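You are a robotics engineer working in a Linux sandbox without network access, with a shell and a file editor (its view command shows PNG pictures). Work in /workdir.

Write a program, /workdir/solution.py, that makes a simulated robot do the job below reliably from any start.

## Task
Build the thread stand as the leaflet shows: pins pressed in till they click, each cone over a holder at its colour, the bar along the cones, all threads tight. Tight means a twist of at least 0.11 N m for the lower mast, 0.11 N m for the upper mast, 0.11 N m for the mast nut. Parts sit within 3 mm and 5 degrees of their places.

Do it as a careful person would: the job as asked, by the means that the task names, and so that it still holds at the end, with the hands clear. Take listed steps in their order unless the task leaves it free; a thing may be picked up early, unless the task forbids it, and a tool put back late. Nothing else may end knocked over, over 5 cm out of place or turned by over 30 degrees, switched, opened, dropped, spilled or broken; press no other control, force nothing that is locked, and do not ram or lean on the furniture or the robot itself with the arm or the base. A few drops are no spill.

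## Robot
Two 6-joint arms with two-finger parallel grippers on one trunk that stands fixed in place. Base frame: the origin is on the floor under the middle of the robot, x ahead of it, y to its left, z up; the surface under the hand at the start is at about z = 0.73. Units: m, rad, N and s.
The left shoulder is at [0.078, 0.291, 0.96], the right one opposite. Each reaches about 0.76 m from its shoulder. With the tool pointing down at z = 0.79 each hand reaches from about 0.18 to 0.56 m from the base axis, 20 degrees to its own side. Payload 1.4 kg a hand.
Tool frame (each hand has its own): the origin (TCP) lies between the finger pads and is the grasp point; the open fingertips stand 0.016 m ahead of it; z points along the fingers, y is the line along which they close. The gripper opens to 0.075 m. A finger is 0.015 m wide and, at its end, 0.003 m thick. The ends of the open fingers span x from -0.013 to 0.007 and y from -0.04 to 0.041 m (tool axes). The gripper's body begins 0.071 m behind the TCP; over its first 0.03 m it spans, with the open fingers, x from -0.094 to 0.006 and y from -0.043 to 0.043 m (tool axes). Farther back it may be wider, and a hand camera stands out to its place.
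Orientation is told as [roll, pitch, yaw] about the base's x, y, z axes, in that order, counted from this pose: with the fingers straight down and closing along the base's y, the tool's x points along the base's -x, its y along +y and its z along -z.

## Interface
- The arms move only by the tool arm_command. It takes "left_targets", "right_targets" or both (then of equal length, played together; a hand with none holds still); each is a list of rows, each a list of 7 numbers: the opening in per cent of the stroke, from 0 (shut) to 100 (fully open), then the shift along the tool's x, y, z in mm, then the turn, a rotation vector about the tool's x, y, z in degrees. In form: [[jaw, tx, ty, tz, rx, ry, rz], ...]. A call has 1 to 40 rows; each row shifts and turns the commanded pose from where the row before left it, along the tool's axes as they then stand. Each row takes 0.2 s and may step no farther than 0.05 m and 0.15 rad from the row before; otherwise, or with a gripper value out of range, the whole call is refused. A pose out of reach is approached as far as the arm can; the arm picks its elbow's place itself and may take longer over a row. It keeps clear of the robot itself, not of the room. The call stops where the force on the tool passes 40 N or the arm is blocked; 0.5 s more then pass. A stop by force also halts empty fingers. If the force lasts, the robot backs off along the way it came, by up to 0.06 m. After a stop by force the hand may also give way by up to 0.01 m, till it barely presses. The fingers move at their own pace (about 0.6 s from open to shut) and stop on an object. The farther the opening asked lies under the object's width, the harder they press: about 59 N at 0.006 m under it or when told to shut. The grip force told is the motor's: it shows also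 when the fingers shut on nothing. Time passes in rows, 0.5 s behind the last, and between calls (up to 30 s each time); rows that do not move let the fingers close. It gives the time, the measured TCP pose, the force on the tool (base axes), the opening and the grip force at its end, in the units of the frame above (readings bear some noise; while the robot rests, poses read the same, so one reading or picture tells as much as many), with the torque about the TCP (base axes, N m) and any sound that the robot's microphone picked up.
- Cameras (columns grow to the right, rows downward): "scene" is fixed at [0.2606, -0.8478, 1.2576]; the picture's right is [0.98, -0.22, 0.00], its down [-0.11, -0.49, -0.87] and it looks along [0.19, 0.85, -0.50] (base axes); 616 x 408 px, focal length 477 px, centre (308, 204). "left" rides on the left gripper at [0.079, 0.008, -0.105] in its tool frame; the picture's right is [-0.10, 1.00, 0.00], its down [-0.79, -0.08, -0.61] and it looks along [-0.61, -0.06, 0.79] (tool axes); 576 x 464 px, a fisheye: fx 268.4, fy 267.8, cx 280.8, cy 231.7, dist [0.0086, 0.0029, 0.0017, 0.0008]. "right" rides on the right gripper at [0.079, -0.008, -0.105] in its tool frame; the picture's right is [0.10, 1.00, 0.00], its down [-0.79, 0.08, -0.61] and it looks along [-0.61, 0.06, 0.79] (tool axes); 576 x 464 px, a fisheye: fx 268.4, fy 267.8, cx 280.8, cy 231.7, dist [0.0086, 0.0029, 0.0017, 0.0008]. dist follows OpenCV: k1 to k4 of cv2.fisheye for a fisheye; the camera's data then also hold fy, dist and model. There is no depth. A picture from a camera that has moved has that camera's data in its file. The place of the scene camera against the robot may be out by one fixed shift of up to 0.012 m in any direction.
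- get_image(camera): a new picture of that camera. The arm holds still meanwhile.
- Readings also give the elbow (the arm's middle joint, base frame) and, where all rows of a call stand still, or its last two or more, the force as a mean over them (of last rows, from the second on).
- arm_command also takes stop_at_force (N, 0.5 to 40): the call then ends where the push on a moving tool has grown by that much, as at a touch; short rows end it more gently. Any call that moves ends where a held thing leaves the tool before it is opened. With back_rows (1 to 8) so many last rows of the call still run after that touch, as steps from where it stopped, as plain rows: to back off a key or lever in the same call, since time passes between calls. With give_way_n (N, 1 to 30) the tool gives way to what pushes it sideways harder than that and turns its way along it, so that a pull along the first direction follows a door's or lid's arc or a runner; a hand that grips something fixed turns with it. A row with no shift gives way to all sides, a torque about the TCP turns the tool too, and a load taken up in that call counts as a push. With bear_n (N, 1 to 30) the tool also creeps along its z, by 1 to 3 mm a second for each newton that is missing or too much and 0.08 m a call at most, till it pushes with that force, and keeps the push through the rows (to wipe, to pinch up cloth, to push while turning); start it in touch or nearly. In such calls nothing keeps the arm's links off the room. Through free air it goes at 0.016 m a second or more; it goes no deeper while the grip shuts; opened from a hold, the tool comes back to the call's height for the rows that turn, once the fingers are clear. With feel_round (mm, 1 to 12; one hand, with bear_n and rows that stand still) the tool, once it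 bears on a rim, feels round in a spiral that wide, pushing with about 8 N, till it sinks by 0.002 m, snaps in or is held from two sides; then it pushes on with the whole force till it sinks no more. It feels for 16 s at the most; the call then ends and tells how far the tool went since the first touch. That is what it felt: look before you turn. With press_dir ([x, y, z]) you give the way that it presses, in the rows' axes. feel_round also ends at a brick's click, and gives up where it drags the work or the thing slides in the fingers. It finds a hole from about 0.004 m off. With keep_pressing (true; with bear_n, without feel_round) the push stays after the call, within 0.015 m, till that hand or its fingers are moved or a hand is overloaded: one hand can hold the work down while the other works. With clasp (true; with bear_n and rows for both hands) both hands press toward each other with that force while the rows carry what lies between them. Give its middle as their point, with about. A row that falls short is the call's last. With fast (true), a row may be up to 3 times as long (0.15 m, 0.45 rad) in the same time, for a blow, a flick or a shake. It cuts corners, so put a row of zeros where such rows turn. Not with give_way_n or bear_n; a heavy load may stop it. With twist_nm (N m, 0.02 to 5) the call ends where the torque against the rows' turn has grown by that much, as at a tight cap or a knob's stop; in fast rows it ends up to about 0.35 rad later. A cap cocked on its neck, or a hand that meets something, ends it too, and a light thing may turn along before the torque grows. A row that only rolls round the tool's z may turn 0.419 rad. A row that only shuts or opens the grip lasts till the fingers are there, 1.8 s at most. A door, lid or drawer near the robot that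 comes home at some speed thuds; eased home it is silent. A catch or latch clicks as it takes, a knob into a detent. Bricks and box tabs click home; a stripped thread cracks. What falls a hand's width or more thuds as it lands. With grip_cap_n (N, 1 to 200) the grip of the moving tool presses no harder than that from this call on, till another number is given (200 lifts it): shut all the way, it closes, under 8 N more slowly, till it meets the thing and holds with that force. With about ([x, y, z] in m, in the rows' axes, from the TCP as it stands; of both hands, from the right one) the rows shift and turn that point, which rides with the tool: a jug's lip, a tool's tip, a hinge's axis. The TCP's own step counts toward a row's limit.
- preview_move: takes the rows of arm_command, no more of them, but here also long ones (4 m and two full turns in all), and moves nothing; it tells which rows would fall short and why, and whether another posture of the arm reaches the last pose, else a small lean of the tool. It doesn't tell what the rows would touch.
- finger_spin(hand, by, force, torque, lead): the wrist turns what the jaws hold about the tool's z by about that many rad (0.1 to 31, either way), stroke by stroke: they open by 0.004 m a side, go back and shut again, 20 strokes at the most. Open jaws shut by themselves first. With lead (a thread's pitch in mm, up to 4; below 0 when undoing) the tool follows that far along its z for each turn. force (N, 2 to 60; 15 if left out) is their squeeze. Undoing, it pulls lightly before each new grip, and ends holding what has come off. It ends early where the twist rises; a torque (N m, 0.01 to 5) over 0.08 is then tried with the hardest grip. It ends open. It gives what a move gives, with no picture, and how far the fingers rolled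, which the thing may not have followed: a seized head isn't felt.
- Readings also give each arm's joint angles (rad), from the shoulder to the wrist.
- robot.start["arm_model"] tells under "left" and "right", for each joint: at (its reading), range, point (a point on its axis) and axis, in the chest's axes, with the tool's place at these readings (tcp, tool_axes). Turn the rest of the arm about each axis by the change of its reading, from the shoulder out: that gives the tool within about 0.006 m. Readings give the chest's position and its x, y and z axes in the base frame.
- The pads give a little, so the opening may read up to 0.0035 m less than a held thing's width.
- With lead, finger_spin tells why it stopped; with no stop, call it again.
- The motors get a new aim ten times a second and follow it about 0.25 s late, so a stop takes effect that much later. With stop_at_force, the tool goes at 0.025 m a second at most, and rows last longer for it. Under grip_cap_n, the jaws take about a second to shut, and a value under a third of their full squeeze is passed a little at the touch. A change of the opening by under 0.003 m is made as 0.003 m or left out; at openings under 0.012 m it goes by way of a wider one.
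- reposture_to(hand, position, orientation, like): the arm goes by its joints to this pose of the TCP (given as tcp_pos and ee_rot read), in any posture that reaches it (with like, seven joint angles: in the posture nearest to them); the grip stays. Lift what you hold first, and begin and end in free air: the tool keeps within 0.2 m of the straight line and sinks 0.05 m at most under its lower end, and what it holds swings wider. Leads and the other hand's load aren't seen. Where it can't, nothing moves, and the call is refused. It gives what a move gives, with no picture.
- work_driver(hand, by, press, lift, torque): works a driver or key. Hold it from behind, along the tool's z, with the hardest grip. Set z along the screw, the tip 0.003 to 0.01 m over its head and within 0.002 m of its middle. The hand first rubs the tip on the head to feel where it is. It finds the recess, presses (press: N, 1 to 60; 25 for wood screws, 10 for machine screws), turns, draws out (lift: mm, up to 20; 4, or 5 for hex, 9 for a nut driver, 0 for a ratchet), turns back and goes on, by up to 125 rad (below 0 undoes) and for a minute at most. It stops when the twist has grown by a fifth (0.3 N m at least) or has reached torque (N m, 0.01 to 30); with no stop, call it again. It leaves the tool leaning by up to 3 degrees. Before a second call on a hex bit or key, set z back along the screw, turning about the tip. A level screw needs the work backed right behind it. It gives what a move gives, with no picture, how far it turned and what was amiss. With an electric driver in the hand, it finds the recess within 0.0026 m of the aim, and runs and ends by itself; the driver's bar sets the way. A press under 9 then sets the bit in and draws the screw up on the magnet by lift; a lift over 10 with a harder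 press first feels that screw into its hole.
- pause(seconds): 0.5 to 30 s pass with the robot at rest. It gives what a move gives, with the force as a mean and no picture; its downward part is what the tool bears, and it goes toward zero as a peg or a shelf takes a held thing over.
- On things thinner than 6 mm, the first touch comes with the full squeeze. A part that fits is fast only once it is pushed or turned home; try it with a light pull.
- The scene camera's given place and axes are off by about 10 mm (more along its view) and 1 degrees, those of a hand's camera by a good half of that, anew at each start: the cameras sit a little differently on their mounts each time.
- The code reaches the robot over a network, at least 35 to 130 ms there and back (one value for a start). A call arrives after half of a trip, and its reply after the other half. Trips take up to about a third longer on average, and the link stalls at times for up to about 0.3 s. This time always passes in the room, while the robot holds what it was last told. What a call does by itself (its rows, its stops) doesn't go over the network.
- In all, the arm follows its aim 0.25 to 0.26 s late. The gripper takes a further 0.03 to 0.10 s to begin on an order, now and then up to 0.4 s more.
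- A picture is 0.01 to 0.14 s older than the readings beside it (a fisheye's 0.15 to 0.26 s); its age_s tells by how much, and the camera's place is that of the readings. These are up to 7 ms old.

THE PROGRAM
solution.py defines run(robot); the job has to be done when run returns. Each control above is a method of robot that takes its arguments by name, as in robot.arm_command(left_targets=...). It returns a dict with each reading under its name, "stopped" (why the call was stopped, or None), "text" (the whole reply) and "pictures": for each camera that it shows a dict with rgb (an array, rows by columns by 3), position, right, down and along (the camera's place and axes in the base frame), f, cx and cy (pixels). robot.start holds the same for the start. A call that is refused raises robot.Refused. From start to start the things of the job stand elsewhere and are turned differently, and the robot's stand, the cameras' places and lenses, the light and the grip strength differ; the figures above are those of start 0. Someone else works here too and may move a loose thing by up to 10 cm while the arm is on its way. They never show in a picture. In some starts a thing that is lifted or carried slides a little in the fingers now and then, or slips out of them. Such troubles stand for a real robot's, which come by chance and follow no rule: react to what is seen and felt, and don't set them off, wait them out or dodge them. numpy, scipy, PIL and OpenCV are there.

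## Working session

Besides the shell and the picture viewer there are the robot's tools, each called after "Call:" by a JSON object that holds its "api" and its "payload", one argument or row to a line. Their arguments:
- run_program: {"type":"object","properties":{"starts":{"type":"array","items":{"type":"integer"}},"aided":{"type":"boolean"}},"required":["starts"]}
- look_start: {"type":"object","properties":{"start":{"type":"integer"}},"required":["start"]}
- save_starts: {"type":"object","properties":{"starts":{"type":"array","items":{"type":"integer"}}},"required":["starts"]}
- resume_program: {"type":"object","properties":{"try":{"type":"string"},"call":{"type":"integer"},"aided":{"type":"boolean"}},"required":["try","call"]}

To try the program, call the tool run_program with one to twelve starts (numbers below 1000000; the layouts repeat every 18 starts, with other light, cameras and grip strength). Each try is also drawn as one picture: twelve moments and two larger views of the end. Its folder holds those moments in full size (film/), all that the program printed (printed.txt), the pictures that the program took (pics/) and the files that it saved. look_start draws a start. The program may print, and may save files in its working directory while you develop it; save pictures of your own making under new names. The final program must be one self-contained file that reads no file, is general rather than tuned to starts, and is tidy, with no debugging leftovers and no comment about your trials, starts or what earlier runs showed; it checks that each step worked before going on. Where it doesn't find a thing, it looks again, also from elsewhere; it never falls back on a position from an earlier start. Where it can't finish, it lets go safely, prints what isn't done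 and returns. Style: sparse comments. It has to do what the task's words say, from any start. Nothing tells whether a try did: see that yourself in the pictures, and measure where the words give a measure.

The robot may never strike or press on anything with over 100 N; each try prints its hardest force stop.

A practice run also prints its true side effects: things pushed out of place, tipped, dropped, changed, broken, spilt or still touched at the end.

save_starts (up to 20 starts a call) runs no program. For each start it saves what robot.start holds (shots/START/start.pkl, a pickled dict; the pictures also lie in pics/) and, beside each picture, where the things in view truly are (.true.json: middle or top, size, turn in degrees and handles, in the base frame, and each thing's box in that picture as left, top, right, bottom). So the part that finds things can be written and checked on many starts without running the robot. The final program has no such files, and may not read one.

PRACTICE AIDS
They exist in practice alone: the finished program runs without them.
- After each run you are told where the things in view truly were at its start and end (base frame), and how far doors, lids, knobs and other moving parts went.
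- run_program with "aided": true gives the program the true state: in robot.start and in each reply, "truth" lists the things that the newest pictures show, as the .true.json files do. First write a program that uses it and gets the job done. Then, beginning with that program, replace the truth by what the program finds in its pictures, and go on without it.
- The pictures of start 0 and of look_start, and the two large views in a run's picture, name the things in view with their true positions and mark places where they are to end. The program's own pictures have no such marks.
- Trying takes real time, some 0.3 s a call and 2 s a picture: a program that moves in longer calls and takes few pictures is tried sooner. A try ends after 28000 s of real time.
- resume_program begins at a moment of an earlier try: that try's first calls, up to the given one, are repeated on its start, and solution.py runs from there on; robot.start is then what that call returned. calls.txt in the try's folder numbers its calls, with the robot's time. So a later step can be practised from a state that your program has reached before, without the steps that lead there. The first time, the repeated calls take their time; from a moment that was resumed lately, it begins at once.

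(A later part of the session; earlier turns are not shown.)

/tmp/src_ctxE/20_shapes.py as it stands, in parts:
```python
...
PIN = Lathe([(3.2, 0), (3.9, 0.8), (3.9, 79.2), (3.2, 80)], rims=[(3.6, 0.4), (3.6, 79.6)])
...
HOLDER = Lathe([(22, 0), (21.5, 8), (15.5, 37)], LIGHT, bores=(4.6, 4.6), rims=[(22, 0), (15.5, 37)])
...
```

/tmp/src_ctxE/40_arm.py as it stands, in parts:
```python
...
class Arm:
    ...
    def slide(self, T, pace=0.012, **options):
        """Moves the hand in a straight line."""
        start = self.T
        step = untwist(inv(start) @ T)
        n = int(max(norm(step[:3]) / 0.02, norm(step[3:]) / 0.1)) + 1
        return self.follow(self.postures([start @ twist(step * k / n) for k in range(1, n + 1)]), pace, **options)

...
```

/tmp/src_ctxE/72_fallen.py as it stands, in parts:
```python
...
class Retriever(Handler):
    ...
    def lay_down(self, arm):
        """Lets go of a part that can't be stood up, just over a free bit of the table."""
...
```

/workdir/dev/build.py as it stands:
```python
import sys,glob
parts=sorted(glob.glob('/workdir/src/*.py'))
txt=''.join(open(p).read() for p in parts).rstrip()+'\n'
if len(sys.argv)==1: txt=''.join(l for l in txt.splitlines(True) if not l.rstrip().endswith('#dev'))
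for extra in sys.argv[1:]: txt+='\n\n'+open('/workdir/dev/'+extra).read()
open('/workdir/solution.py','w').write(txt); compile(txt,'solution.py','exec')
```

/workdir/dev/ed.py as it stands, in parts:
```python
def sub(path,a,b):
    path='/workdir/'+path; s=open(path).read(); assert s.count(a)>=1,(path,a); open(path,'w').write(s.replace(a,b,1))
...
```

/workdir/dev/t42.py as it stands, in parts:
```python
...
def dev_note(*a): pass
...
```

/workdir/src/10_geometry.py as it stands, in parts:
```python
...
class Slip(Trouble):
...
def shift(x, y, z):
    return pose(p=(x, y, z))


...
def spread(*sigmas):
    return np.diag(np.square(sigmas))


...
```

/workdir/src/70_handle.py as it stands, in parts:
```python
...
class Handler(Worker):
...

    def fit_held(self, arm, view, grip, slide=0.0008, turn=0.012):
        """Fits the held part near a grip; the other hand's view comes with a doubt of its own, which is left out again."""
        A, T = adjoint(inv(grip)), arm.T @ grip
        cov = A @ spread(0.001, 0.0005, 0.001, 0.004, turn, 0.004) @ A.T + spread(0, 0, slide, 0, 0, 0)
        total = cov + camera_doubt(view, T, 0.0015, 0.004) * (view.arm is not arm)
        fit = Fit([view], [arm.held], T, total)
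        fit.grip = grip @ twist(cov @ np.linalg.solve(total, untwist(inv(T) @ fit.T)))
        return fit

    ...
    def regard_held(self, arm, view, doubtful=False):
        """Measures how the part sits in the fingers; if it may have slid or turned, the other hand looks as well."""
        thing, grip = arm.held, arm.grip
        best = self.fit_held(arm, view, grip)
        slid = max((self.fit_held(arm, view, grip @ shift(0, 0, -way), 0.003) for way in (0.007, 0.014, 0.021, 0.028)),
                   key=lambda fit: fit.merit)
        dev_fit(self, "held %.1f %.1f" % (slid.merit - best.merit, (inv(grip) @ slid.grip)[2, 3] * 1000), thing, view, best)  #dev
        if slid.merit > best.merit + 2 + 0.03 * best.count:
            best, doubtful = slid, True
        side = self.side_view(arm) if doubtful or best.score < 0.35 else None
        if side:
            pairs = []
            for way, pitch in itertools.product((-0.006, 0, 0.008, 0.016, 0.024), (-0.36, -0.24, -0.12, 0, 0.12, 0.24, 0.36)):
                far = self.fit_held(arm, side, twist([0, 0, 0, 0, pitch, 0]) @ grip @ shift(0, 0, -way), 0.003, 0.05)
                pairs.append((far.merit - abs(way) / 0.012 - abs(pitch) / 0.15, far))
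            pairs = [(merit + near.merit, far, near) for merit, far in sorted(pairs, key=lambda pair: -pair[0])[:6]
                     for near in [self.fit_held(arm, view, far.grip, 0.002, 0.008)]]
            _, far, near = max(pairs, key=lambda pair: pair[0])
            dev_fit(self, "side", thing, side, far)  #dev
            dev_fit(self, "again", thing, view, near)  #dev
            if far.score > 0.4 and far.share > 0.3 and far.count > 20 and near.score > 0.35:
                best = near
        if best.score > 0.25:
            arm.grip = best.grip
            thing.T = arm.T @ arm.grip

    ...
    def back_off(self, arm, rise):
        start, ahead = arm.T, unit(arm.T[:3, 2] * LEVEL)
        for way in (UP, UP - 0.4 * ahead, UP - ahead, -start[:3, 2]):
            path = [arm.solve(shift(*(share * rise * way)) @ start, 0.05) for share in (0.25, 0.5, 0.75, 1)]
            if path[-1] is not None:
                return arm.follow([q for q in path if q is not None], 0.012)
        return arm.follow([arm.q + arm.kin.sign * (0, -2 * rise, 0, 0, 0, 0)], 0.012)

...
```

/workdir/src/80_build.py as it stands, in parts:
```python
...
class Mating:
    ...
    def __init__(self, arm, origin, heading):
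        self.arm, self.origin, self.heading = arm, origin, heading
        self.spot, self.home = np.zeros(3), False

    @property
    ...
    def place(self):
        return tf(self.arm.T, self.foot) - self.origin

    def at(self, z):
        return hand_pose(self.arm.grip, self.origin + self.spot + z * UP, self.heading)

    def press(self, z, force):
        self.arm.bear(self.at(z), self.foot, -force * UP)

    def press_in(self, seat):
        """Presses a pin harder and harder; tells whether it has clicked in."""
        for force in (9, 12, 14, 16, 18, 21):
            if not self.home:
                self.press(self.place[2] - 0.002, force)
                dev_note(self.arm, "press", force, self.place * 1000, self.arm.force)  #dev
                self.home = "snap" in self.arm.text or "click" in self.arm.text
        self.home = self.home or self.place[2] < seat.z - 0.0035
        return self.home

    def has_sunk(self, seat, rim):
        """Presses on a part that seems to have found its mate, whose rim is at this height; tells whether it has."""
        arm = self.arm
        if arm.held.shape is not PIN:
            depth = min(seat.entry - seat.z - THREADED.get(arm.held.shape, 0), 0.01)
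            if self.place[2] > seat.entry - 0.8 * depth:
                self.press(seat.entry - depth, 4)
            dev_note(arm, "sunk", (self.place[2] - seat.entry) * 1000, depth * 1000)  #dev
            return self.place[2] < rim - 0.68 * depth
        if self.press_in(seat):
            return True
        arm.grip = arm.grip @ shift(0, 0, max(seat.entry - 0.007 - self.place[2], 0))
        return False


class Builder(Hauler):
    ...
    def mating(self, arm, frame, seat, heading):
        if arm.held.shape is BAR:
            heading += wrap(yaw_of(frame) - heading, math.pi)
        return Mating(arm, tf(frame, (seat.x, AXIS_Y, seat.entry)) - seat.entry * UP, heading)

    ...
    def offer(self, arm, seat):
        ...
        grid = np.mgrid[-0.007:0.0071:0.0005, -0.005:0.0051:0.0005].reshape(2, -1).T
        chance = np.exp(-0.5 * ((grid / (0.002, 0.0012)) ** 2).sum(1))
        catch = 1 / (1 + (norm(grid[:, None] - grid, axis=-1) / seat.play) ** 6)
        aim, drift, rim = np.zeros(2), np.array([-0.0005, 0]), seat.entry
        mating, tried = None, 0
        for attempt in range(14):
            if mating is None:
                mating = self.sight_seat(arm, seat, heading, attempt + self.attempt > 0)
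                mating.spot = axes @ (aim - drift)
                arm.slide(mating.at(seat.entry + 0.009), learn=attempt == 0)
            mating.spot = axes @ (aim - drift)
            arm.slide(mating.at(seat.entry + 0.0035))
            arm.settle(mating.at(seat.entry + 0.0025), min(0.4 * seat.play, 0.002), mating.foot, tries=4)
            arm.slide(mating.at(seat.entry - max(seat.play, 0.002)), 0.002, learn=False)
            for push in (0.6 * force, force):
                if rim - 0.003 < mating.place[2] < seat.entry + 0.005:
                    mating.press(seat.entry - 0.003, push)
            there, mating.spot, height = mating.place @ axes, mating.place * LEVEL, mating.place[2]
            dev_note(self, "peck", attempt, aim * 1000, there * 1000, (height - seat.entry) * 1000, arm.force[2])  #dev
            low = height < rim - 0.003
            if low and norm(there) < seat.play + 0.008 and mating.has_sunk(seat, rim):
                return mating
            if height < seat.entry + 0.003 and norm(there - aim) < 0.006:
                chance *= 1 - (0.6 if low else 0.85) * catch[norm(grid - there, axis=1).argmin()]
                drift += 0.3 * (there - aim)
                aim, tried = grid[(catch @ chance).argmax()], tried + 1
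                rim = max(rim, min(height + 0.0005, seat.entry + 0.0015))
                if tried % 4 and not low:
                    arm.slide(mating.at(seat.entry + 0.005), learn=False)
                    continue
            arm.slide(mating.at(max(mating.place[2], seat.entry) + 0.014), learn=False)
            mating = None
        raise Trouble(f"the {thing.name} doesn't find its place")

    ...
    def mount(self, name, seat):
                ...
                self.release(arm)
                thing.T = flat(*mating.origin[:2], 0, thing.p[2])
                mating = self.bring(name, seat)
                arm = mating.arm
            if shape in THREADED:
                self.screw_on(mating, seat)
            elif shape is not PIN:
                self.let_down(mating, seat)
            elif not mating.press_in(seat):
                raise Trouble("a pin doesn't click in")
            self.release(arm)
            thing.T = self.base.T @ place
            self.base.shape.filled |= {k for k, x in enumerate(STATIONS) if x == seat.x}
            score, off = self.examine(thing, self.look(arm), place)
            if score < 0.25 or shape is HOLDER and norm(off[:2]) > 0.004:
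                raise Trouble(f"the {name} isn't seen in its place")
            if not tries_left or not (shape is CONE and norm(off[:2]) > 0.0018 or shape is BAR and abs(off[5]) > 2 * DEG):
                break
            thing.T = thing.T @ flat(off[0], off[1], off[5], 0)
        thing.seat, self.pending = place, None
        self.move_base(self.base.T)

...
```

```bash
cd /workdir && cat dev/ed.py && python3 - <<'E'
import sys; sys.path.insert(0,'dev')
from ed import *
sub('src/80_build.py','''        self.spot, self.home = np.zeros(3), False
''','''        self.spot, self.home, self.insist = np.zeros(3), False, True
''')
sub('src/80_build.py','''        """Presses a pin harder and harder; tells whether it has clicked in."""
        for force in (9, 12, 14, 16, 18, 21):
            if not self.home:
                self.press(self.place[2] - 0.002, force)
                dev_note(self.arm, "press", force, self.place * 1000, self.arm.force)  #dev
                self.home = "snap" in self.arm.text or "click" in self.arm.text
        self.home = self.home or self.place[2] < seat.z - 0.0035
        return self.home
''','''        """Presses a pin harder and harder, the hardest only if it gives; tells whether it has clicked in."""
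        heights = []
        for force in (9, 12, 14, 16, 18, 21):
            if self.home or self.place[2] < seat.z - 0.008 or force > 16 and np.ptp(heights) < 0.0025 and not self.insist:
                break
            self.press(self.place[2] - 0.002, force)
            dev_note(self.arm, "press", force, self.place * 1000, self.arm.force)  #dev
            self.home = "snap" in self.arm.text or "click" in self.arm.text
            heights.append(self.place[2])
        return self.home
''')
sub('src/80_build.py','''max(seat.entry - 0.007 - self.place[2], 0))''','''np.clip(seat.entry - 0.007 - self.place[2], 0, 0.008))''')
sub('src/80_build.py','''                mating.spot = axes @ (aim - drift)
                arm.slide(mating.at(seat.entry + 0.009), learn=attempt == 0)
''','''                mating.spot, mating.insist = axes @ (aim - drift), self.attempt > 0
                arm.slide(mating.at(seat.entry + 0.009), learn=attempt == 0)
''')
sub('src/80_build.py','''                return mating
            if height <''','''                return mating
            if thing.shape is PIN and mating.place[2] < seat.z - 0.008:
                self.back_off(arm, 0.07)
                self.lay_down(arm)
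                raise Slip(thing)
            if height <''')
sub('src/80_build.py','''            elif not mating.press_in(seat):
''','''            elif not mating.press_in(seat) and mating.place[2] > seat.z + 0.002:
''')
sub('src/80_build.py','''            if score < 0.25 or shape is HOLDER''','''            if score < 0.25 and not mating.home or shape is HOLDER''')
sub('src/70_handle.py','''    def fit_held(self, arm, view, grip, slide=0.0008, turn=0.012):''','''    def fit_held(self, arm, view, grip, slide=0.0008, turn=0.012, across=0.001):''')
sub('src/70_handle.py','''spread(0.001, 0.0005, 0.001, 0.004, turn, 0.004)''','''spread(across, 0.0005, across, 0.004, turn, 0.004)''')
sub('src/70_handle.py','''shift(0, 0, -way), 0.003, 0.05)''','''shift(0, 0, -way), 0.003, 0.05, 0.0025)''')
E
grep -n "class Slip" -A8 src/*.py; grep -n "def camera_doubt" -A10 src/*.py
```

```text
def sub(path,a,b):
    path='/workdir/'+path; s=open(path).read(); assert s.count(a)>=1,(path,a); open(path,'w').write(s.replace(a,b,1))
def between(path,a,b,new):
    path='/workdir/'+path; s=open(path).read(); i=s.index(a); j=s.index(b,i+1) if b else len(s); open(path,'w').write(s[:i]+new+s[j:])
src/10_geometry.py:26:class Slip(Trouble):
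src/10_geometry.py-27-    def __init__(self, part):
src/10_geometry.py-28-        super().__init__(f"the {part.name} slipped out of the fingers")
src/10_geometry.py-29-        self.part = part
src/10_geometry.py-30-
src/10_geometry.py-31-
src/10_geometry.py-32-# ---------------------------------------------------------------- geometry
src/10_geometry.py-33-
src/10_geometry.py-34-def unit(v):
src/30_vision.py:199:def camera_doubt(view, T, metres, radians):
src/30_vision.py-200-    """What the doubt about a camera's pose means for a thing at T, in that thing's axes."""
src/30_vision.py-201-    A = adjoint(inv(T) @ view.T)
src/30_vision.py-202-    return A @ spread(*[metres] * 3, *[radians] * 3) @ A.T
src/30_vision.py-203-
src/30_vision.py-204-
src/30_vision.py-205-def fingertips(views):
src/30_vision.py-206-    """The two open fingertips in a camera's picture, from pictures with changing backgrounds."""
src/30_vision.py-207-    grey = np.percentile([v.img.mean(-1) for v in views], 75, axis=0).astype(np.float32)
src/30_vision.py-208-    cx, cy = views[0].c.astype(int)
src/30_vision.py-209-    dark = np.percentile(grey[cy + 40:cy + 90, cx - 130:cx + 130], 15)
```

```bash
cd /workdir && sed -i 's/0.003, 0.05, 0.0025)/0.003, 0.05, 0.002)/' src/70_handle.py && cat dev/dry2.sh && sed -n 1,60p dev/dry.py | cut -c1-220 && time sh dev/dry2.sh 0 17 0 2>&1 | tail -24 | cut -c1-200
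```

```text
#!/bin/bash
# dry2.sh first last level
m=$(( ($1+$2)/2 )); cd /workdir
timeout ${T:-540} python3 dev/dry.py $1 $m $3 > /tmp/d1.txt 2>&1 &
timeout ${T:-540} python3 dev/dry.py $m $2 $3 > /tmp/d2.txt 2>&1; wait; cat /tmp/d1.txt /tmp/d2.txt | sed "s/'//g; s/rows [0-9]* aside//"
"""dry run of the planning: perfect arms, known things.  python3 dev/dry.py first last [level]"""
import os; os.environ['OMP_NUM_THREADS']=os.environ['OPENBLAS_NUM_THREADS']='1'
exec(open('/workdir/dev/off.py').read())
import traceback
ALL=pickle.load(open('/workdir/dev/all.pk','rb')); VERB=os.environ.get('V')
def mk(n,T): return Thing(n,Base() if 'base' in n else KINDS[n].shape,T.copy())
def draw(things,title='',ground=None):
    im=np.full((330,520,3),255,np.uint8)
    def P(X): X=np.atleast_2d(X); return np.c_[260-X[:,1]*400,340-X[:,0]*400].astype(np.int32)
    for t in things:
        col={'red':(0,0,255),'blu':(255,0,0),'bro':(30,70,130),'bla':(0,0,0),'thr':(0,200,255),'mas':(255,0,255),'low':(0,0,0),'upp':(150,150,150)}.get(t.name[:3],(0,150,0))
        cv2.polylines(im,[cv2.convexHull(P(tf(t.T,np.vstack(t.shape.slices))))],True,col,2)
    if ground is not None: cv2.polylines(im,[P(ground[:,0])],True,(220,220,220),1)
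    for y in(.3,-.3): cv2.circle(im,tuple(P([.06,y])[0]),4,(0,0,0),-1); cv2.circle(im,tuple(P([.06,y])[0]),240,(200,200,200),1)
    cv2.putText(im,title,(10,20),0,.5,(0,0,0),1); cv2.rectangle(im,(0,0),(519,329),(0,0,0)); return im
def groups(things):
    G=[[t] for t in things if t.shape not in FAST]
    for g in G: g+=[t for t in things if t.shape in FAST and t.seat is None and SLOTS[t.shape][0]==g[0].name]
    return G
def gap(g,things):
    rest=[t for t in things if t not in g]
    return min((Solids(rest).distance(tf(t.T,t.shape.balls[:,:3]))-t.shape.balls[:,3]).min() for t in g)
def nudge(rng,g,things,far,turn,least=.012,lim=None):
    old=[t.T for t in g]
    for _ in range(50):
        a=rng.uniform(0,7); d=far*rng.uniform(.5,1); c=g[0].p
        M=shift(c[0]+d*math.cos(a),c[1]+d*math.sin(a),0)@flat(0,0,rng.uniform(-turn,turn),0)@shift(-c[0],-c[1],0)
        for t,T in zip(g,old): t.T=M@T
        if gap(g,things)>least and .2<g[0].p[0]<.72 and -.6<g[0].p[1]<.55 and (lim is None or g[0].p[1]<lim): return True
        for t,T in zip(g,old): t.T=T
def layout(seed,level):
    rng=np.random.default_rng(seed); things=[mk(*x) for x in ALL[seed%18]]
    if not any(t.shape is NUT for t in things):
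        n=Thing('mast nut',NUT,np.eye(4)); things.append(n)
        while True:
            n.T=flat(rng.uniform(.28,.62),rng.uniform(-.36,.15))
            if gap([n],things)>.025: break
    if level:
        M=shift(rng.normal(0,.008*level),rng.normal(0,.015*level),0)@shift(.45,0,0)@flat(0,0,rng.normal(0,.02*level),0)@shift(-.45,0,0)
        for t in things: t.T=M@t.T
        for g in groups(things): nudge(rng,g,things,.02*level,.1*level,.02)
    return things,rng
def no_learn(*a): pass
class Dummy: T=np.eye(4)
def lying(s): return math.pi/2+min(np.arange(0,.3,.005),key=lambda a:tf(stance(s,math.pi/2+a),s.middle)[2])
class Fit:
    score=0
    def __init__(s,*a): pass
class DryArm(Arm):
    def play(s,poses,jaws=None,**o):
        w=s.w; s.text,s.stopped='',None; w.calls+=1; w.rows+=len(poses)
        if 'twist_nm' in o and w.turned>THREADED[s.held.shape]/PITCH-.3: s.text='torque grew'; return False
        Q=[s.kin.ik(T) for T in poses]
        if any(q is None for q in Q): w.flag('UNREACH %s'%where()); raise Trouble('unreachable row')
        by=where()
        if 'go' not in by.split('<')[:2]:
            c=s.T@s.grip if s.held else s.T; p=c[:3,3]
            near=[t for t in w.things if t is s.held or t.shape in HOLDS and (norm((t.p-p)[:2])<.02 or t.shape is BAR and norm(t.p-p)<.08) or t is w.base and 'haul' in by]
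            g=w.room(s,near,alone='pass_over' in by,load=False).clearance(Q[::2]).min()
            if g<-.004: w.flag('TOUCH %.0f %s'%(g*1e3,by))
0 ok 24s  [site 0.53 0.44 bar legs 1, nut] (1.26, d cone) 
1 ok 19s  [site 0.53 0.44 bar legs 1, cone, holder] (1.35, d cone) 
2 ok 19s  [site 0.53 0.43 bar legs 1, holder, holder] (1.33, de bar) 
3 ok 19s  [site 0.52 0.49 bar legs 1] (1.21, de bar) 
4 ok 19s  [site 0.58 0.57 bar legs 1, holder, cone] (1.03, de bar) 
5 ok 31s  [site 0.53 0.49 bar legs 1, cone, holder, holder, nut, cone] (1.36, de bar) 
6 ok 21s  [site 0.50 0.46 bar legs 1, holder, holder] (1.18, d cone) 
7 ok 32s  [site 0.48 0.49 bar legs 1, holder, cone, cone] (0.82, holder) 
8 ok 21s  [site 0.53 0.47 bar legs 1, holder, nut] (1.45, st nut) 
9 ok 29s  [site 0.48 0.49 bar legs 1, cone, holder, nut] (1.14, st nut) 
10 ok 19s  [site 0.57 0.41 bar legs 1, cone, cone, holder] (1.25, st nut) 
11 ok 27s  [site 0.53 0.45 bar legs 1, cone, holder, holder, nut, holder] (1.19, d cone) 
12 ok 20s  [site 0.49 0.49 legs 0, cone] (1.35, de bar) 
13 ok 23s  [site 0.54 0.43 bar legs 1, holder, holder, nut, holder] (1.34, de bar) 
14 ok 21s  [site 0.55 0.45 bar legs 1, cone, holder, holder, nut] (1.22, d cone) 
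15 ok 23s  [site 0.49 0.52 bar legs 1, holder, nut] (0.89, holder) 
16 ok 22s  [site 0.49 0.49 bar legs 1] (1.24, de bar) 
real	3m30.698s
user	6m27.727s
sys	0m4.711s
```

```bash
cd /workdir && cp -r src /tmp/src_ctxF && python3 dev/build.py aid.py && df -h /workdir | tail -1 && du -sh runs
```

```text
/dev/vda        252G  8.6G   73G  11% /
7.1G	runs
```

Call:
{"api": "run_program", "payload": {
  "starts": [164,165,166,167,168,169,170,171],
  "aided": true
}}

```text
start 164: the program ran to its end; ended at 1507 s after 743 calls; force stops 0; side effects: none; picture: runs/049_start164/film.png
truly, at the start (base frame, m): cone stand base middle [0.583, -0.115, 0.749], turned 97.0 degrees; cone holder middle [0.364, 0.329, 0.748], turned 73.0 degrees; brown thread cone middle [0.568, -0.435, 0.785], turned -45.0 degrees; cone holder middle [0.382, 0.165, 0.748], turned -92.0 degrees; blue thread cone middle [0.336, -0.373, 0.785], turned 105.0 degrees; cone holder middle [0.405, 0.091, 0.748], turned -89.0 degrees; black thread cone middle [0.428, -0.357, 0.785], turned -80.0 degrees; cone holder middle [0.309, 0.08, 0.748], turned 174.0 degrees; red thread cone middle [0.43, -0.547, 0.785], turned 55.0 degrees; thread guide bar middle [0.44, -0.135, 0.736], turned -87.0 degrees; spool pin middle [0.452, 0.296, 0.776], turned 8.0 degrees; spool pin middle [0.458, 0.252, 0.776], turned 8.0 degrees; spool pin middle [0.464, 0.208, 0.776], turned 8.0 degrees; spool pin middle [0.47, 0.165, 0.776], turned 8.0 degrees; lower mast middle [0.622, 0.238, 0.807], turned 1.0 degrees; upper mast middle [0.623, 0.178, 0.804], turned 1.0 degrees
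truly, at the end (base frame, m): cone stand base middle [0.436, -0.085, 0.749], turned 94.0 degrees; brown thread cone middle [0.439, -0.231, 0.804], turned -5.0 degrees; blue thread cone middle [0.433, -0.149, 0.804], turned -158.0 degrees; black thread cone middle [0.425, -0.021, 0.804], turned -21.0 degrees; red thread cone middle [0.418, 0.059, 0.804], turned 134.0 degrees; thread guide bar middle [0.429, -0.086, 0.963], turned -87.0 degrees; lower mast middle [0.43, -0.086, 0.818], turned -37.0 degrees; upper mast middle [0.43, -0.086, 0.925], turned -29.0 degrees; mast nut middle [0.43, -0.086, 0.98], turned 117.0 degrees; pin block middle [0.458, 0.229, 0.744], turned -83.0 degrees; peg board middle [0.614, 0.21, 0.744], turned -89.0 degrees
The thread stand is built.

start 165: the program ran to its end; ended at 1578 s after 760 calls; force stops 0; side effects: none; picture: runs/049_start165/film.png
truly, at the start (base frame, m): cone stand base middle [0.567, -0.02, 0.749], turned -85.0 degrees; cone holder middle [0.399, 0.48, 0.748], turned -141.0 degrees; brown thread cone middle [0.56, -0.33, 0.785], turned 0.0 degrees; cone holder middle [0.334, 0.381, 0.748], turned 118.0 degrees; blue thread cone middle [0.337, -0.26, 0.785], turned 119.0 degrees; cone holder middle [0.325, 0.203, 0.748], turned -94.0 degrees; black thread cone middle [0.482, -0.276, 0.785], turned -84.0 degrees; cone holder middle [0.343, 0.081, 0.748], turned 145.0 degrees; red thread cone middle [0.376, -0.365, 0.785], turned -7.0 degrees; thread guide bar middle [0.432, 0.005, 0.736], turned -81.0 degrees; spool pin middle [0.425, 0.353, 0.776], turned -1.0 degrees; spool pin middle [0.424, 0.309, 0.776], turned -1.0 degrees; spool pin middle [0.423, 0.265, 0.776], turned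 -1.0 degrees; spool pin middle [0.422, 0.221, 0.776], turned -1.0 degrees; lower mast middle [0.565, 0.296, 0.807], turned 5.0 degrees; upper mast middle [0.57, 0.237, 0.804], turned 5.0 degrees
truly, at the end (base frame, m): cone stand base middle [0.433, -0.023, 0.749], turned -77.0 degrees; brown thread cone middle [0.406, 0.121, 0.804], turned 53.0 degrees; blue thread cone middle [0.425, 0.043, 0.804], turned 133.0 degrees; black thread cone middle [0.454, -0.083, 0.804], turned 2.0 degrees; red thread cone middle [0.472, -0.163, 0.804], turned 55.0 degrees; thread guide bar middle [0.439, -0.022, 0.963], turned -77.0 degrees; lower mast middle [0.44, -0.021, 0.818], turned -32.0 degrees; upper mast middle [0.44, -0.021, 0.925], turned -26.0 degrees; mast nut middle [0.44, -0.021, 0.98], turned -110.0 degrees; pin block middle [0.422, 0.287, 0.744], turned -91.0 degrees; peg board middle [0.565, 0.266, 0.744], turned -87.0 degrees
The thread stand is built.

start 166: the program ran to its end; ended at 1586 s after 848 calls; force stops 0; side effects: none; picture: runs/049_start166/film.png
truly, at the start (base frame, m): cone stand base middle [0.636, -0.1, 0.749], turned 73.0 degrees; cone holder middle [0.472, 0.358, 0.748], turned -87.0 degrees; brown thread cone middle [0.67, -0.438, 0.785], turned 124.0 degrees; cone holder middle [0.396, 0.235, 0.748], turned -87.0 degrees; blue thread cone middle [0.398, -0.308, 0.785], turned 36.0 degrees; cone holder middle [0.394, 0.062, 0.748], turned 10.0 degrees; black thread cone middle [0.54, -0.393, 0.785], turned -98.0 degrees; cone holder middle [0.379, -0.142, 0.748], turned 155.0 degrees; red thread cone middle [0.381, -0.417, 0.785], turned -107.0 degrees; thread guide bar middle [0.482, -0.136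, 0.736], turned -85.0 degrees; spool pin middle [0.475, 0.221, 0.776], turned 4.0 degrees; spool pin middle [0.478, 0.177, 0.776], turned 4.0 degrees; spool pin middle [0.481, 0.133, 0.776], turned 4.0 degrees; spool pin middle [0.483, 0.089, 0.776], turned 4.0 degrees; lower mast middle [0.641, 0.284, 0.807], turned 16.0 degrees; upper mast middle [0.658, 0.226, 0.804], turned 16.0 degrees
truly, at the end (base frame, m): cone stand base middle [0.573, -0.008, 0.749], turned 72.0 degrees; brown thread cone middle [0.522, -0.142, 0.804], turned 156.0 degrees; blue thread cone middle [0.546, -0.066, 0.804], turned 93.0 degrees; black thread cone middle [0.585, 0.056, 0.804], turned -70.0 degrees; red thread cone middle [0.612, 0.131, 0.804], turned -35.0 degrees; thread guide bar middle [0.425, 0.005, 0.736], turned -89.0 degrees; lower mast middle [0.567, -0.006, 0.818], turned -13.0 degrees; upper mast middle [0.567, -0.006, 0.925], turned -4.0 degrees; mast nut middle [0.615, -0.338, 0.741], turned 46.0 degrees; pin block middle [0.478, 0.155, 0.744], turned -86.0 degrees; peg board middle [0.641, 0.255, 0.744], turned -72.0 degrees
Trouble: there is no free spot for the thread guide bar.
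Trouble: there is no free spot for the thread guide bar.
Trouble: there is no free spot for the thread guide bar.
Trouble: there is no free spot for the thread guide bar.
Trouble: there is no free spot for the thread guide bar.
Trouble: there is no free spot for the thread guide bar.
Trouble: there is no free spot for the thread guide bar.
Trouble: there is no free spot for the thread guide bar.
Trouble: there is no free spot for the thread guide bar.
Trouble: there is no free spot for the thread guide bar.
Trouble: there is no free spot for the thread guide bar.
Trouble: there is no free spot for the thread guide bar.
Giving up: trying again didn't help.
Not fitted: thread guide bar, mast nut.

start 167: the program ran to its end; ended at 1682 s after 853 calls; force stops 0; side effects: none; picture: runs/049_start167/film.png
truly, at the start (base frame, m): cone stand base middle [0.697, 0.01, 0.749], turned 80.0 degrees; cone holder middle [0.531, 0.475, 0.748], turned 3.0 degrees; brown thread cone middle [0.686, -0.323, 0.785], turned -114.0 degrees; cone holder middle [0.453, 0.385, 0.748], turned -88.0 degrees; blue thread cone middle [0.424, -0.221, 0.785], turned -15.0 degrees; cone holder middle [0.447, 0.247, 0.748], turned -95.0 degrees; black thread cone middle [0.604, -0.275, 0.785], turned -90.0 degrees; cone holder middle [0.411, 0.041, 0.748], turned -84.0 degrees; red thread cone middle [0.527, -0.441, 0.785], turned 166.0 degrees; thread guide bar middle [0.496, -0.087, 0.736], turned -87.0 degrees; spool pin middle [0.534, 0.366, 0.776], turned 2.0 degrees; spool pin middle [0.536, 0.322, 0.776], turned 2.0 degrees; spool pin middle [0.537, 0.278, 0.776], turned 2.0 degrees; spool pin middle [0.539, 0.234, 0.776], turned 2.0 degrees; lower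 mast middle [0.652, 0.324, 0.807], turned 27.0 degrees; upper mast middle [0.68, 0.271, 0.804], turned 27.0 degrees
truly, at the end (base frame, m): cone stand base middle [0.495, -0.027, 0.749], turned 81.0 degrees; brown thread cone middle [0.467, -0.168, 0.804], turned -94.0 degrees; blue thread cone middle [0.48, -0.089, 0.804], turned 44.0 degrees; black thread cone middle [0.498, 0.038, 0.804], turned -69.0 degrees; red thread cone middle [0.512, 0.12, 0.804], turned -134.0 degrees; thread guide bar middle [0.488, -0.026, 0.963], turned -97.0 degrees; lower mast middle [0.489, -0.026, 0.818], turned -2.0 degrees; upper mast middle [0.489, -0.026, 0.925], turned 1.0 degrees; mast nut middle [0.489, -0.026, 0.98], turned -129.0 degrees; pin block middle [0.533, 0.3, 0.744], turned -88.0 degrees; peg board middle [0.646, 0.299, 0.744], turned -56.0 degrees
Trouble: the cone holder has been moved.
The thread stand is built.

start 168: the program ran to its end; ended at 1572 s after 768 calls; force stops 0; side effects: none; picture: runs/049_start168/film.png
truly, at the start (base frame, m): cone stand base middle [0.572, 0.001, 0.749], turned -99.0 degrees; cone holder middle [0.351, 0.376, 0.748], turned -169.0 degrees; brown thread cone middle [0.537, -0.448, 0.785], turned 166.0 degrees; cone holder middle [0.434, 0.147, 0.748], turned -66.0 degrees; blue thread cone middle [0.383, -0.34, 0.785], turned -71.0 degrees; cone holder middle [0.343, 0.247, 0.748], turned -67.0 degrees; black thread cone middle [0.486, -0.322, 0.785], turned -68.0 degrees; cone holder middle [0.359, 0.007, 0.748], turned -43.0 degrees; red thread cone middle [0.395, -0.483, 0.785], turned 152.0 degrees; thread guide bar middle [0.43, -0.07, 0.736], turned -85.0 degrees; spool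 pin middle [0.436, 0.359, 0.776], turned 1.0 degrees; spool pin middle [0.436, 0.315, 0.776], turned 1.0 degrees; spool pin middle [0.437, 0.271, 0.776], turned 1.0 degrees; spool pin middle [0.437, 0.227, 0.776], turned 1.0 degrees; lower mast middle [0.556, 0.307, 0.807], turned 14.0 degrees; upper mast middle [0.571, 0.248, 0.804], turned 14.0 degrees
truly, at the end (base frame, m): cone stand base middle [0.453, -0.021, 0.749], turned -105.0 degrees; brown thread cone middle [0.497, 0.115, 0.804], turned -132.0 degrees; blue thread cone middle [0.476, 0.039, 0.804], turned -87.0 degrees; black thread cone middle [0.441, -0.085, 0.804], turned -4.0 degrees; red thread cone middle [0.42, -0.162, 0.804], turned -156.0 degrees; thread guide bar middle [0.459, -0.022, 0.963], turned -103.0 degrees; lower mast middle [0.459, -0.022, 0.818], turned -25.0 degrees; upper mast middle [0.459, -0.022, 0.925], turned -17.0 degrees; mast nut middle [0.459, -0.022, 0.98], turned -172.0 degrees; pin block middle [0.431, 0.293, 0.744], turned -90.0 degrees; peg board middle [0.558, 0.278, 0.744], turned -78.0 degrees
The thread stand is built.

start 169: the program ran to its end; ended at 1504 s after 722 calls; force stops 0; side effects: none; picture: runs/049_start169/film.png
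truly, at the start (base frame, m): cone stand base middle [0.499, 0.046, 0.749], turned 73.0 degrees; cone holder middle [0.258, 0.542, 0.748], turned 57.0 degrees; brown thread cone middle [0.381, -0.371, 0.785], turned 13.0 degrees; cone holder middle [0.219, 0.373, 0.748], turned 176.0 degrees; blue thread cone middle [0.232, -0.232, 0.785], turned -157.0 degrees; cone holder middle [0.22, 0.246, 0.748], turned 67.0 degrees; black thread cone middle [0.482, -0.239, 0.785], turned -35.0 degrees; cone holder middle [0.244, 0.16, 0.748], turned 22.0 degrees; red thread cone middle [0.219, -0.387, 0.785], turned -118.0 degrees; thread guide bar middle [0.341, -0.014, 0.736], turned -91.0 degrees; spool pin middle [0.308, 0.412, 0.776], turned -5.0 degrees; spool pin middle [0.304, 0.368, 0.776], turned -5.0 degrees; spool pin middle [0.3, 0.324, 0.776], turned -5.0 degrees; spool pin middle [0.295, 0.281, 0.776], turned -5.0 degrees; lower mast middle [0.437, 0.441, 0.807], turned -32.0 degrees; upper mast middle [0.405, 0.39, 0.804], turned -32.0 degrees
truly, at the end (base frame, m): cone stand base middle [0.453, 0.03, 0.749], turned 74.0 degrees; brown thread cone middle [0.407, -0.108, 0.804], turned 54.0 degrees; blue thread cone middle [0.431, -0.03, 0.804], turned -22.0 degrees; black thread cone middle [0.463, 0.092, 0.804], turned -84.0 degrees; red thread cone middle [0.486, 0.17, 0.804], turned -41.0 degrees; thread guide bar middle [0.446, 0.031, 0.963], turned -104.0 degrees; lower mast middle [0.447, 0.031, 0.818], turned -89.0 degrees; upper mast middle [0.447, 0.031, 0.925], turned -82.0 degrees; mast nut middle [0.447, 0.031, 0.98], turned -94.0 degrees; pin block middle [0.301, 0.346, 0.744], turned -96.0 degrees; peg board middle [0.417, 0.414, 0.744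], turned -123.0 degrees; teal coat button middle [0.511, -0.629, 0.742], turned 82.0 degrees
The thread stand is built.

start 170: the program ran to its end; ended at 1468 s after 710 calls; force stops 0; side effects: none; picture: runs/049_start170/film.png
truly, at the start (base frame, m): cone stand base middle [0.575, -0.048, 0.749], turned -68.0 degrees; cone holder middle [0.317, 0.346, 0.748], turned 26.0 degrees; brown thread cone middle [0.454, -0.452, 0.785], turned 118.0 degrees; cone holder middle [0.332, 0.274, 0.748], turned -77.0 degrees; blue thread cone middle [0.336, -0.221, 0.785], turned -3.0 degrees; cone holder middle [0.337, 0.162, 0.748], turned 8.0 degrees; black thread cone middle [0.516, -0.315, 0.785], turned 175.0 degrees; cone holder middle [0.327, 0.039, 0.748], turned 86.0 degrees; red thread cone middle [0.336, -0.467, 0.785], turned -17.0 degrees; thread guide bar middle [0.418, -0.126, 0.736], turned -92.0 degrees; spool pin middle [0.415, 0.33, 0.776], turned 10.0 degrees; spool pin middle [0.423, 0.286, 0.776], turned 10.0 degrees; spool pin middle [0.43, 0.243, 0.776], turned 10.0 degrees; spool pin middle [0.438, 0.199, 0.776], turned 10.0 degrees; lower mast middle [0.628, 0.285, 0.807], turned -31.0 degrees; upper mast middle [0.597, 0.233, 0.804], turned -31.0 degrees
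truly, at the end (base frame, m): cone stand base middle [0.452, -0.05, 0.749], turned -67.0 degrees; brown thread cone middle [0.4, 0.085, 0.804], turned -171.0 degrees; blue thread cone middle [0.431, 0.012, 0.804], turned 7.0 degrees; black thread cone middle [0.484, -0.107, 0.804], turned -83.0 degrees; red thread cone middle [0.515, -0.181, 0.804], turned 0.0 degrees; thread guide bar middle [0.457, -0.048, 0.963], turned -66.0 degrees; lower mast middle [0.458, -0.047, 0.818], turned -55.0 degrees; upper mast middle [0.458, -0.047, 0.925], turned -66.0 degrees; mast nut middle [0.458, -0.047, 0.98], turned -25.0 degrees; pin block middle [0.425, 0.262, 0.744], turned -81.0 degrees; peg board middle [0.606, 0.259, 0.744], turned -120.0 degrees
The thread stand is built.

start 171: the program ran to its end; ended at 1533 s after 748 calls; force stops 0; side effects: none; picture: runs/049_start171/film.png
truly, at the start (base frame, m): cone stand base middle [0.515, 0.008, 0.749], turned -95.0 degrees; cone holder middle [0.348, 0.49, 0.748], turned 90.0 degrees; brown thread cone middle [0.452, -0.461, 0.785], turned -98.0 degrees; cone holder middle [0.326, 0.332, 0.748], turned 28.0 degrees; blue thread cone middle [0.326, -0.129, 0.785], turned -168.0 degrees; cone holder middle [0.38, 0.165, 0.748], turned -77.0 degrees; black thread cone middle [0.479, -0.275, 0.785], turned 6.0 degrees; cone holder middle [0.306, 0.117, 0.748], turned 141.0 degrees; red thread cone middle [0.338, -0.376, 0.785], turned -48.0 degrees; thread guide bar middle [0.401, -0.058, 0.736], turned -85.0 degrees; spool pin middle [0.448, 0.417, 0.776], turned 2.0 degrees; spool pin middle [0.45, 0.373, 0.776], turned 2.0 degrees; spool pin middle [0.452, 0.329, 0.776], turned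 2.0 degrees; spool pin middle [0.453, 0.285, 0.776], turned 2.0 degrees; lower mast middle [0.553, 0.326, 0.807], turned 27.0 degrees; upper mast middle [0.58, 0.273, 0.804], turned 27.0 degrees
truly, at the end (base frame, m): cone stand base middle [0.436, 0.012, 0.749], turned -101.0 degrees; brown thread cone middle [0.468, 0.153, 0.804], turned -45.0 degrees; blue thread cone middle [0.453, 0.073, 0.804], turned 135.0 degrees; black thread cone middle [0.43, -0.052, 0.804], turned 65.0 degrees; red thread cone middle [0.415, -0.132, 0.804], turned -9.0 degrees; thread guide bar middle [0.441, 0.011, 0.963], turned -100.0 degrees; lower mast middle [0.442, 0.011, 0.818], turned -11.0 degrees; upper mast middle [0.442, 0.011, 0.925], turned -4.0 degrees; mast nut middle [0.442, 0.011, 0.98], turned 162.0 degrees; pin block middle [0.449, 0.351, 0.744], turned -88.0 degrees; peg board middle [0.561, 0.3, 0.744], turned -64.0 degrees
The thread stand is built.
```

```bash
cd /workdir && python3 dev/rep.py 049 | cut -c1-220; grep -n "site\|aside\|haul\|plan \|MARK" runs/049_start166/out.txt | cut -c1-200 | head -70
```

```text
049_start164 pecks {'s2': 2, 's14': 2, 's15': 2} aside 2 stops s4:3.01 s4:3.02 s5:3.02 s5:3.03 s15:6.08 s15:6.09 press
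   low 80:sight-holder.33 538:held-cone.17
049_start165 pecks {'s0': 2, 's3': 2} aside 2 stops s4:3.02 s4:3.03 s5:3.03 s5:3.04 s15:6.08 s15:6.09 press
   low 67:sight-holder.33
    s0 # 214 heard: snap | stopped in row 4 (left hand): the arm was blocked; the commanded pose is now the measured one
049_start166 pecks {'s1': 4, 's3': 2, 's5': 2} aside 15 stops s4:3.02 s4:3.03 s5:3.04 s5:3.04 press
   low 685:held-cone.24 688:again-cone.34
    bearings # 101 stopped in row 4 (right hand): the arm was blocked; the commanded pose is now the measured one
    drawn Trouble: there is no free spot for the thread guide bar.
    drawn Trouble: there is no free spot for the thread guide bar.
    drawn Trouble: there is no free spot for the thread guide bar.
    drawn Trouble: there is no free spot for the thread guide bar.
    drawn Trouble: there is no free spot for the thread guide bar.
    drawn Trouble: there is no free spot for the thread guide bar.
    s14 Trouble: there is no free spot for the thread guide bar.
    s14 Trouble: there is no free spot for the thread guide bar.
    s14 Trouble: there is no free spot for the thread guide bar.
    s14 Trouble: there is no free spot for the thread guide bar.
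    s14 Trouble: there is no free spot for the thread guide bar.
    s14 Trouble: there is no free spot for the thread guide bar.
    s14 Giving up: trying again didn't help.
049_start167 pecks {'s2': 3, 's14': 3, 's15': 3} aside 5 stops s4:3.00 s4:3.01 s5:3.02 s5:3.03 s15:6.06 s15:6.07 press
    s0 # 239 heard: snap | stopped in row 4 (left hand): the arm was blocked; the commanded pose is now the measured one
    s9 Trouble: the cone holder has been moved.
049_start168 pecks {'s14': 2, 's15': 3} aside 4 stops s4:3.05 s4:3.08 s5:3.01 s5:3.02 s15:6.08 s15:6.09 press
049_start169 pecks {'s0': 2, 's2': 2, 's3': 2} aside 2 stops s4:3.04 s4:3.06 s5:3.03 s5:3.05 s15:6.07 s15:6.08 press s0:16 s3:16
049_start170 pecks {'s4': 2} aside 2 stops s4:3.01 s4:3.02 s5:3.03 s5:3.07 s15:6.06 s15:6.07 press
   low 67:sight-holder.33
049_start171 pecks {'s0': 2, 's1': 2, 's2': 2, 's14': 2} aside 2 stops s4:3.02 s4:3.04 s5:3.01 s5:3.01 s15:6.07 s15:6.09 press s2:16 s3:16
13:MARK bearings t=0 checkpoint bearings call 64 real 100 cpu 22
14:  #64 site [array([ 0.56, -0.01])] [np.float64(0.5815932273523787), np.float64(0.5734458985277211)] (array([0.43, 0.  , 0.73]), 1.5707963267948966) ['cone holder']
15:  #64 aside cone holder 1.57 1 (array([0.43, 0.3 , 0.73]), 0.0, 'left')
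42:MARK drawn t=0 checkpoint drawn call 115 real 152 cpu 28
53:  #156 aside thread guide bar -inf 12 False
55:   at set_aside:1949 < look_ahead:2295 < persist:2632 # 156
67:  #175 aside thread guide bar -inf 13 False
69:   at set_aside:1949 < look_ahead:2295 < persist:2632 # 175
81:  #194 aside thread guide bar -inf 12 False
83:   at set_aside:1949 < look_ahead:2295 < persist:2632 # 194
95:  #213 aside thread guide bar -inf 13 False
97:   at set_aside:1949 < look_ahead:2295 < persist:2632 # 213
109:  #232 aside thread guide bar -inf 13 False
111:   at set_aside:1949 < look_ahead:2295 < persist:2632 # 232
123:  #251 aside thread guide bar -inf 11 False
125:   at set_aside:1949 < look_ahead:2295 < persist:2632 # 251
129:MARK s0 spool pin t=0 checkpoint s0 call 252 real 337 cpu 95
130:  #252 plan 1.70 ('right', 'spool pin', 0.5, 0.7348215325890118)
141:MARK s1 spool pin t=0 checkpoint s1 call 272 real 353 cpu 95
142:  #272 plan 1.68 ('right', 'spool pin', 0.62, 0.7957087057192224)
156:MARK s2 spool pin t=0 checkpoint s2 call 313 real 381 cpu 97
157:  #313 plan 1.69 ('left', 'spool pin', 0.62, -0.20117999111021503)
168:MARK s3 spool pin t=0 checkpoint s3 call 337 real 399 cpu 98
169:  #337 plan 1.69 ('left', 'spool pin', 0.62, -0.29625385904302026)
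181:MARK s4 lower mast t=0 checkpoint s4 call 371 real 426 cpu 99
182:  #371 plan 1.57 ('left', 'lower mast', 0.86, -0.03989326099184447)
196:MARK s5 upper mast t=0 checkpoint s5 call 442 real 520 cpu 101
197:  #442 plan 1.51 ('left', 'upper mast', 0.98, -0.13690609589370736)
212:MARK s6 cone holder t=0 checkpoint s6 call 525 real 637 cpu 103
213:  #525 plan 1.80 ('right', 'cone holder', 0.35, 0.4539977663288079)
223:MARK s7 cone holder t=0 checkpoint s7 call 552 real 661 cpu 104
224:  #552 plan 1.59 ('right', 'cone holder', 0.74, 1.0036192308619094)
234:MARK s8 cone holder t=0 checkpoint s8 call 573 real 685 cpu 106
235:  #573 plan 1.26 ('left', 'cone holder', 0.74, -0.0029355304474846496)
245:MARK s9 cone holder t=0 checkpoint s9 call 597 real 711 cpu 108
246:  #597 plan 1.69 ('left', 'cone holder', 0.62, 0.12951083926178164)
256:MARK s10 red thread cone t=0 checkpoint s10 call 618 real 743 cpu 109
257:  #618 plan -inf None
258:  #618 aside red thread cone 1.59 1 (array([ 0.4 , -0.22,  0.73]), 0.0, 'right')
272:MARK s11 black thread cone t=0 checkpoint s11 call 657 real 784 cpu 112
273:  #657 plan -inf None
274:  #657 aside black thread cone 0.96 12 (array([ 0.38, -0.2 ,  0.73]), 0.0, 'right')
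290:MARK s12 blue thread cone t=0 checkpoint s12 call 706 real 849 cpu 119
291:  #706 plan 1.61 ('right', 'blue thread cone', 0.62, -0.0370804383540031)
301:MARK s13 brown thread cone t=0 checkpoint s13 call 730 real 870 cpu 120
302:  #730 plan 1.63 ('right', 'brown thread cone', 0.74, -0.2392098095508496)
312:MARK s14 thread guide bar t=0 checkpoint s14 call 751 real 887 cpu 121
313:  #751 plan -inf None
314:  #751 aside thread guide bar -inf 78 False
316:   at set_aside:1949 < bring:2436 < mount:2521 < persist:2632 # 751
321:  #770 plan -inf None
322:  #770 aside thread guide bar -inf 81 False
324:   at set_aside:1949 < bring:2436 < mount:2521 < persist:2632 # 770
329:  #789 plan -inf None
330:  #789 aside thread guide bar -inf 81 False
332:   at set_aside:1949 < bring:2436 < mount:2521 < persist:2632 # 789
337:  #808 plan -inf None
338:  #808 aside thread guide bar -inf 79 False
340:   at set_aside:1949 < bring:2436 < mount:2521 < persist:2632 # 808
345:  #827 plan -inf None
346:  #827 aside thread guide bar -inf 81 False
348:   at set_aside:1949 < bring:2436 < mount:2521 < persist:2632 # 827
353:  #846 plan -inf None
354:  #846 aside thread guide bar -inf 81 False
356:   at set_aside:1949 < bring:2436 < mount:2521 < persist:2632 # 846
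```

```bash
cd /workdir && cat src/75_haul.py
```

```text
# ---------------------------------------------------------------- bringing the base within reach

Site = namedtuple("Site", "cost legs sweep bar in_way")


class Hauler(Retriever):
    def bar_spots(self):
        """Where the bar is, and where else it might lie in front of the base, with the cost of moving it there."""
        for bar in self.loose("thread guide bar"):
            yield 0, bar
            for x, y, yaw in itertools.product(np.arange(0.26, 0.5, 0.015), np.arange(-8, 8) * 0.02, range(70, 111, 10)):
                spot = Thing(bar.name, BAR, flat(x, y, yaw * DEG))
                if self.on_table(tf(spot.T, BAR.core / 2), -0.005).all() and self.on_table(tf(spot.T, BAR.core), -0.03).all():
                    yield 1 + abs(y) + 0.003 * abs(yaw - 90), spot

    def ways_in(self):
        """Ways to draw the base nearer, straight or sideways first: their legs and the ground that they sweep."""
        start = self.base.T
        yield [], [self.base]
        for x, y in itertools.product(np.arange(0.43, start[0, 3], 0.01), np.arange(-16, 13) * 0.01):
            T = flat(x, y, yaw_of(start))
            if self.on_table(tf(T, corners(-0.18, 0.18, -0.04, 0.04, 0)), -0.01).all():
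                for legs in [[T]] + [[flat(start[0, 3], y, yaw_of(start)), T]] * int(abs(y - start[1, 3]) > 0.03):
                    yield legs, [Thing("way", self.base.shape, a + s * (b - a)) for a, b in zip([start] + legs, legs)
                                 for s in np.linspace(0.15, 1, 6 // len(legs))]

    def sites(self, reluctance):
        """Places for the base and the bar, best first; each move that they take costs."""
        others = [t for t in self.things if t is not self.base and t.shape is not BAR]
        owner = np.repeat(np.arange(len(others)), [len(t.shape.balls) for t in others])
        feet = np.vstack([tf(t.T, t.shape.balls[:, :3]) for t in others]) * LEVEL + (TABLE + 0.01) * UP
        radii = np.hstack([t.shape.balls[:, 3] for t in others])
        margin = np.minimum(0.02, Solids([self.base]).distance(feet) - radii - 0.002)
        fixed = {k for k, t in enumerate(others) if t.shape not in (NUT, HOLDER, CONE)}

        def touched(ground, margin):
            return set(owner[Solids(ground).distance(feet) - radii < margin])

        spots = [(moves, spot, touched([spot], 0.02) if moves else set()) for moves, spot in self.bar_spots()]
        spots = [spot for spot in spots if not spot[2] & fixed]
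        along = np.outer(np.linspace(-0.15, 0.15, 11), (1, 0, 0)) + 0.01 * UP
        X = np.array([tf(spot.T, along) for _, spot, _ in spots]).reshape(-1, len(along), 3)
        options = []
        for legs, sweep in self.ways_in():
            in_way, stud = touched(sweep, margin), self.stud(sweep[-1].T)
            if in_way & fixed:
                continue
            left, right = (arm.span(stud) for arm in self.arms)
            cost = max(left - 0.48, 0) + max(right - 0.5, 0) + 3 * max(left - 0.53, 0) + 0.02 * norm(stud - self.stud())
            gaps = Solids(sweep).distance(X)
            free = np.flatnonzero((gaps.min(1) > 0.028) & (gaps[:, 3:8].min(1) > 0.045))
            for moves, spot, more in [spots[k] for k in free] if spots else [(0, None, set())]:
                moves += len(in_way | more) + 1.5 * len(legs)
                options.append(Site(cost + reluctance * moves, legs, sweep, spot, [others[k] for k in in_way | more]))
        return sorted(options, key=lambda site: site.cost)

    def stud_grip(self, arm, way):
        """The best way for an arm to take the base by its stud and draw it along way: merit, arm, grip, heading."""
        room, p, best = self.room(arm, [self.base], alone=True, width=0.03), self.stud(), (-np.inf, arm, None, None)
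        for tilt, aside in itertools.product(TILTS, np.arange(-45, 46, 15) * DEG):
            grip = inv(shift(0, 0, 0.0075) @ tool_pose((0, 0, 0), 0, tilt) @ shift(0, 0, -0.007))
            heading = arm.bearing(p) + aside
            if 1 - tilt > best[0]:
                merit = min(self.approach(room, grip, p + s * way, [heading], 0.035)[0] for s in (0, 0.5, 1)) - tilt
                best = max(best, (merit, arm, grip, heading), key=lambda option: option[0])
        return best

    def haul(self, way):
        """Draws the base a short way by its stud, lifting some of its weight."""
        merit, arm, grip, heading = max((self.stud_grip(arm, way) for arm in self.arms), key=lambda option: option[0])
        if merit == -np.inf:
            raise Trouble("the base is out of reach")
        arm.jaw = 0.03
        self.visit(arm, hand_pose(grip, self.stud() + 0.035 * UP, heading))
        view = self.look(arm)
        self.check_things(view)
        frame = self.sight(self.base, view)
        start, point = self.stud(frame), tf(grip, (0, 0, 0.0075))
        arm.slide(hand_pose(grip, start + 0.004 * UP, heading))
        arm.settle(hand_pose(grip, start, heading), 0.0012, upright=1)
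        arm.set_jaw(0)
        pull, moved = 9.0, np.zeros(3)
        for _ in range(40):
            rest = way - moved
            if norm(rest) < 0.008 or not 0.004 < arm.width < 0.012:
                break
            step = unit(rest) * min(norm(rest), 0.015)
            ran = arm.bear(hand_pose(grip, start + moved + step, heading), point, pull * (unit(rest) + 0.7 * UP))
            before, moved = moved, (tf(arm.T @ grip, (0, 0, 0)) - start) * LEVEL
            pull = float(np.clip(pull + 1.5 * (1 - (moved - before) @ step / (step @ step)), 3, 17)) if ran else 6.0
            dev_note(self, "pull %.1f" % pull, moved * 1000, (tf(arm.T @ grip, (0, 0, 0)) - start)[2] * 1000, arm.force, arm.width)  #dev
        arm.set_jaw(0.03)
        self.move_base(shift(*moved) @ frame)
        self.back_off(arm, 0.06)
        self.move_base(self.sight(self.base, self.look(arm)))

    def choose_site(self):
        """The best site for which the parts in the way can be taken and the bar can be got to its spot."""
        merits = {}
        for site in self.sites(0.015 * (1 + self.attempt)):
            merits.update({t: self.plan([t]).merit for t in site.in_way if t not in merits})
            if any(merits[t] < 0.3 for t in site.in_way):
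                continue
            if site.bar is None or site.bar in self.things:
                return site._replace(sweep=site.sweep + [site.bar] * bool(site.bar), bar=None)
            if site.bar not in merits and len(merits) < 60:
                with self.supposing([t for t in self.things if t not in site.in_way]):
                    merits[site.bar] = self.plan(self.loose(site.bar.name), site.bar.T).merit
            if merits.get(site.bar, 0) > 0.4:
                return site._replace(sweep=site.sweep + [site.bar])
        return Site(0, [], [], None, [])

    def draw_in(self):
        """Clears the way and draws the base to where both hands can work on it."""
        self.empty_hands()
        _, legs, ground, spot, in_way = self.choose_site()
        self.site = legs[-1] if legs else None
        dev_note(self, "site", [T[:2, 3] for T in legs], [a.span(self.stud(self.site)) for a in self.arms], spot is not None and (spot.p, yaw_of(spot.T)), [t.name for t in in_way])  #dev
        for thing in sorted(in_way, key=lambda t: -t.shape.height):
            self.set_aside(thing, thing.p, ground)
        if spot:
            plan = self.plan(self.loose(spot.name), spot.T)
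            if plan.arm is None:
                raise Trouble("the bar can't be moved out of the base's way")
            self.pick(plan)
            self.put_down(plan.arm, spot.T)
        for T, _ in itertools.product(legs, range(4)):
            way = self.stud(T) - self.stud()
            if norm(way) > 0.015:
                self.haul(way / math.ceil(norm(way) / 0.13))

    def look_ahead(self):
        """Moves the parts that the stand would shut off by the time they are needed."""
        self.site = None
        for thing in [t for t in self.things if t.shape in (HOLDER, CONE, BAR, NUT) and t.seat is None]:
            later = self.prospect(thing, thing.T)
            if later < 0.4 and self.plan([thing]).merit > later + 0.7:
                self.set_aside(thing, thing.p)
```

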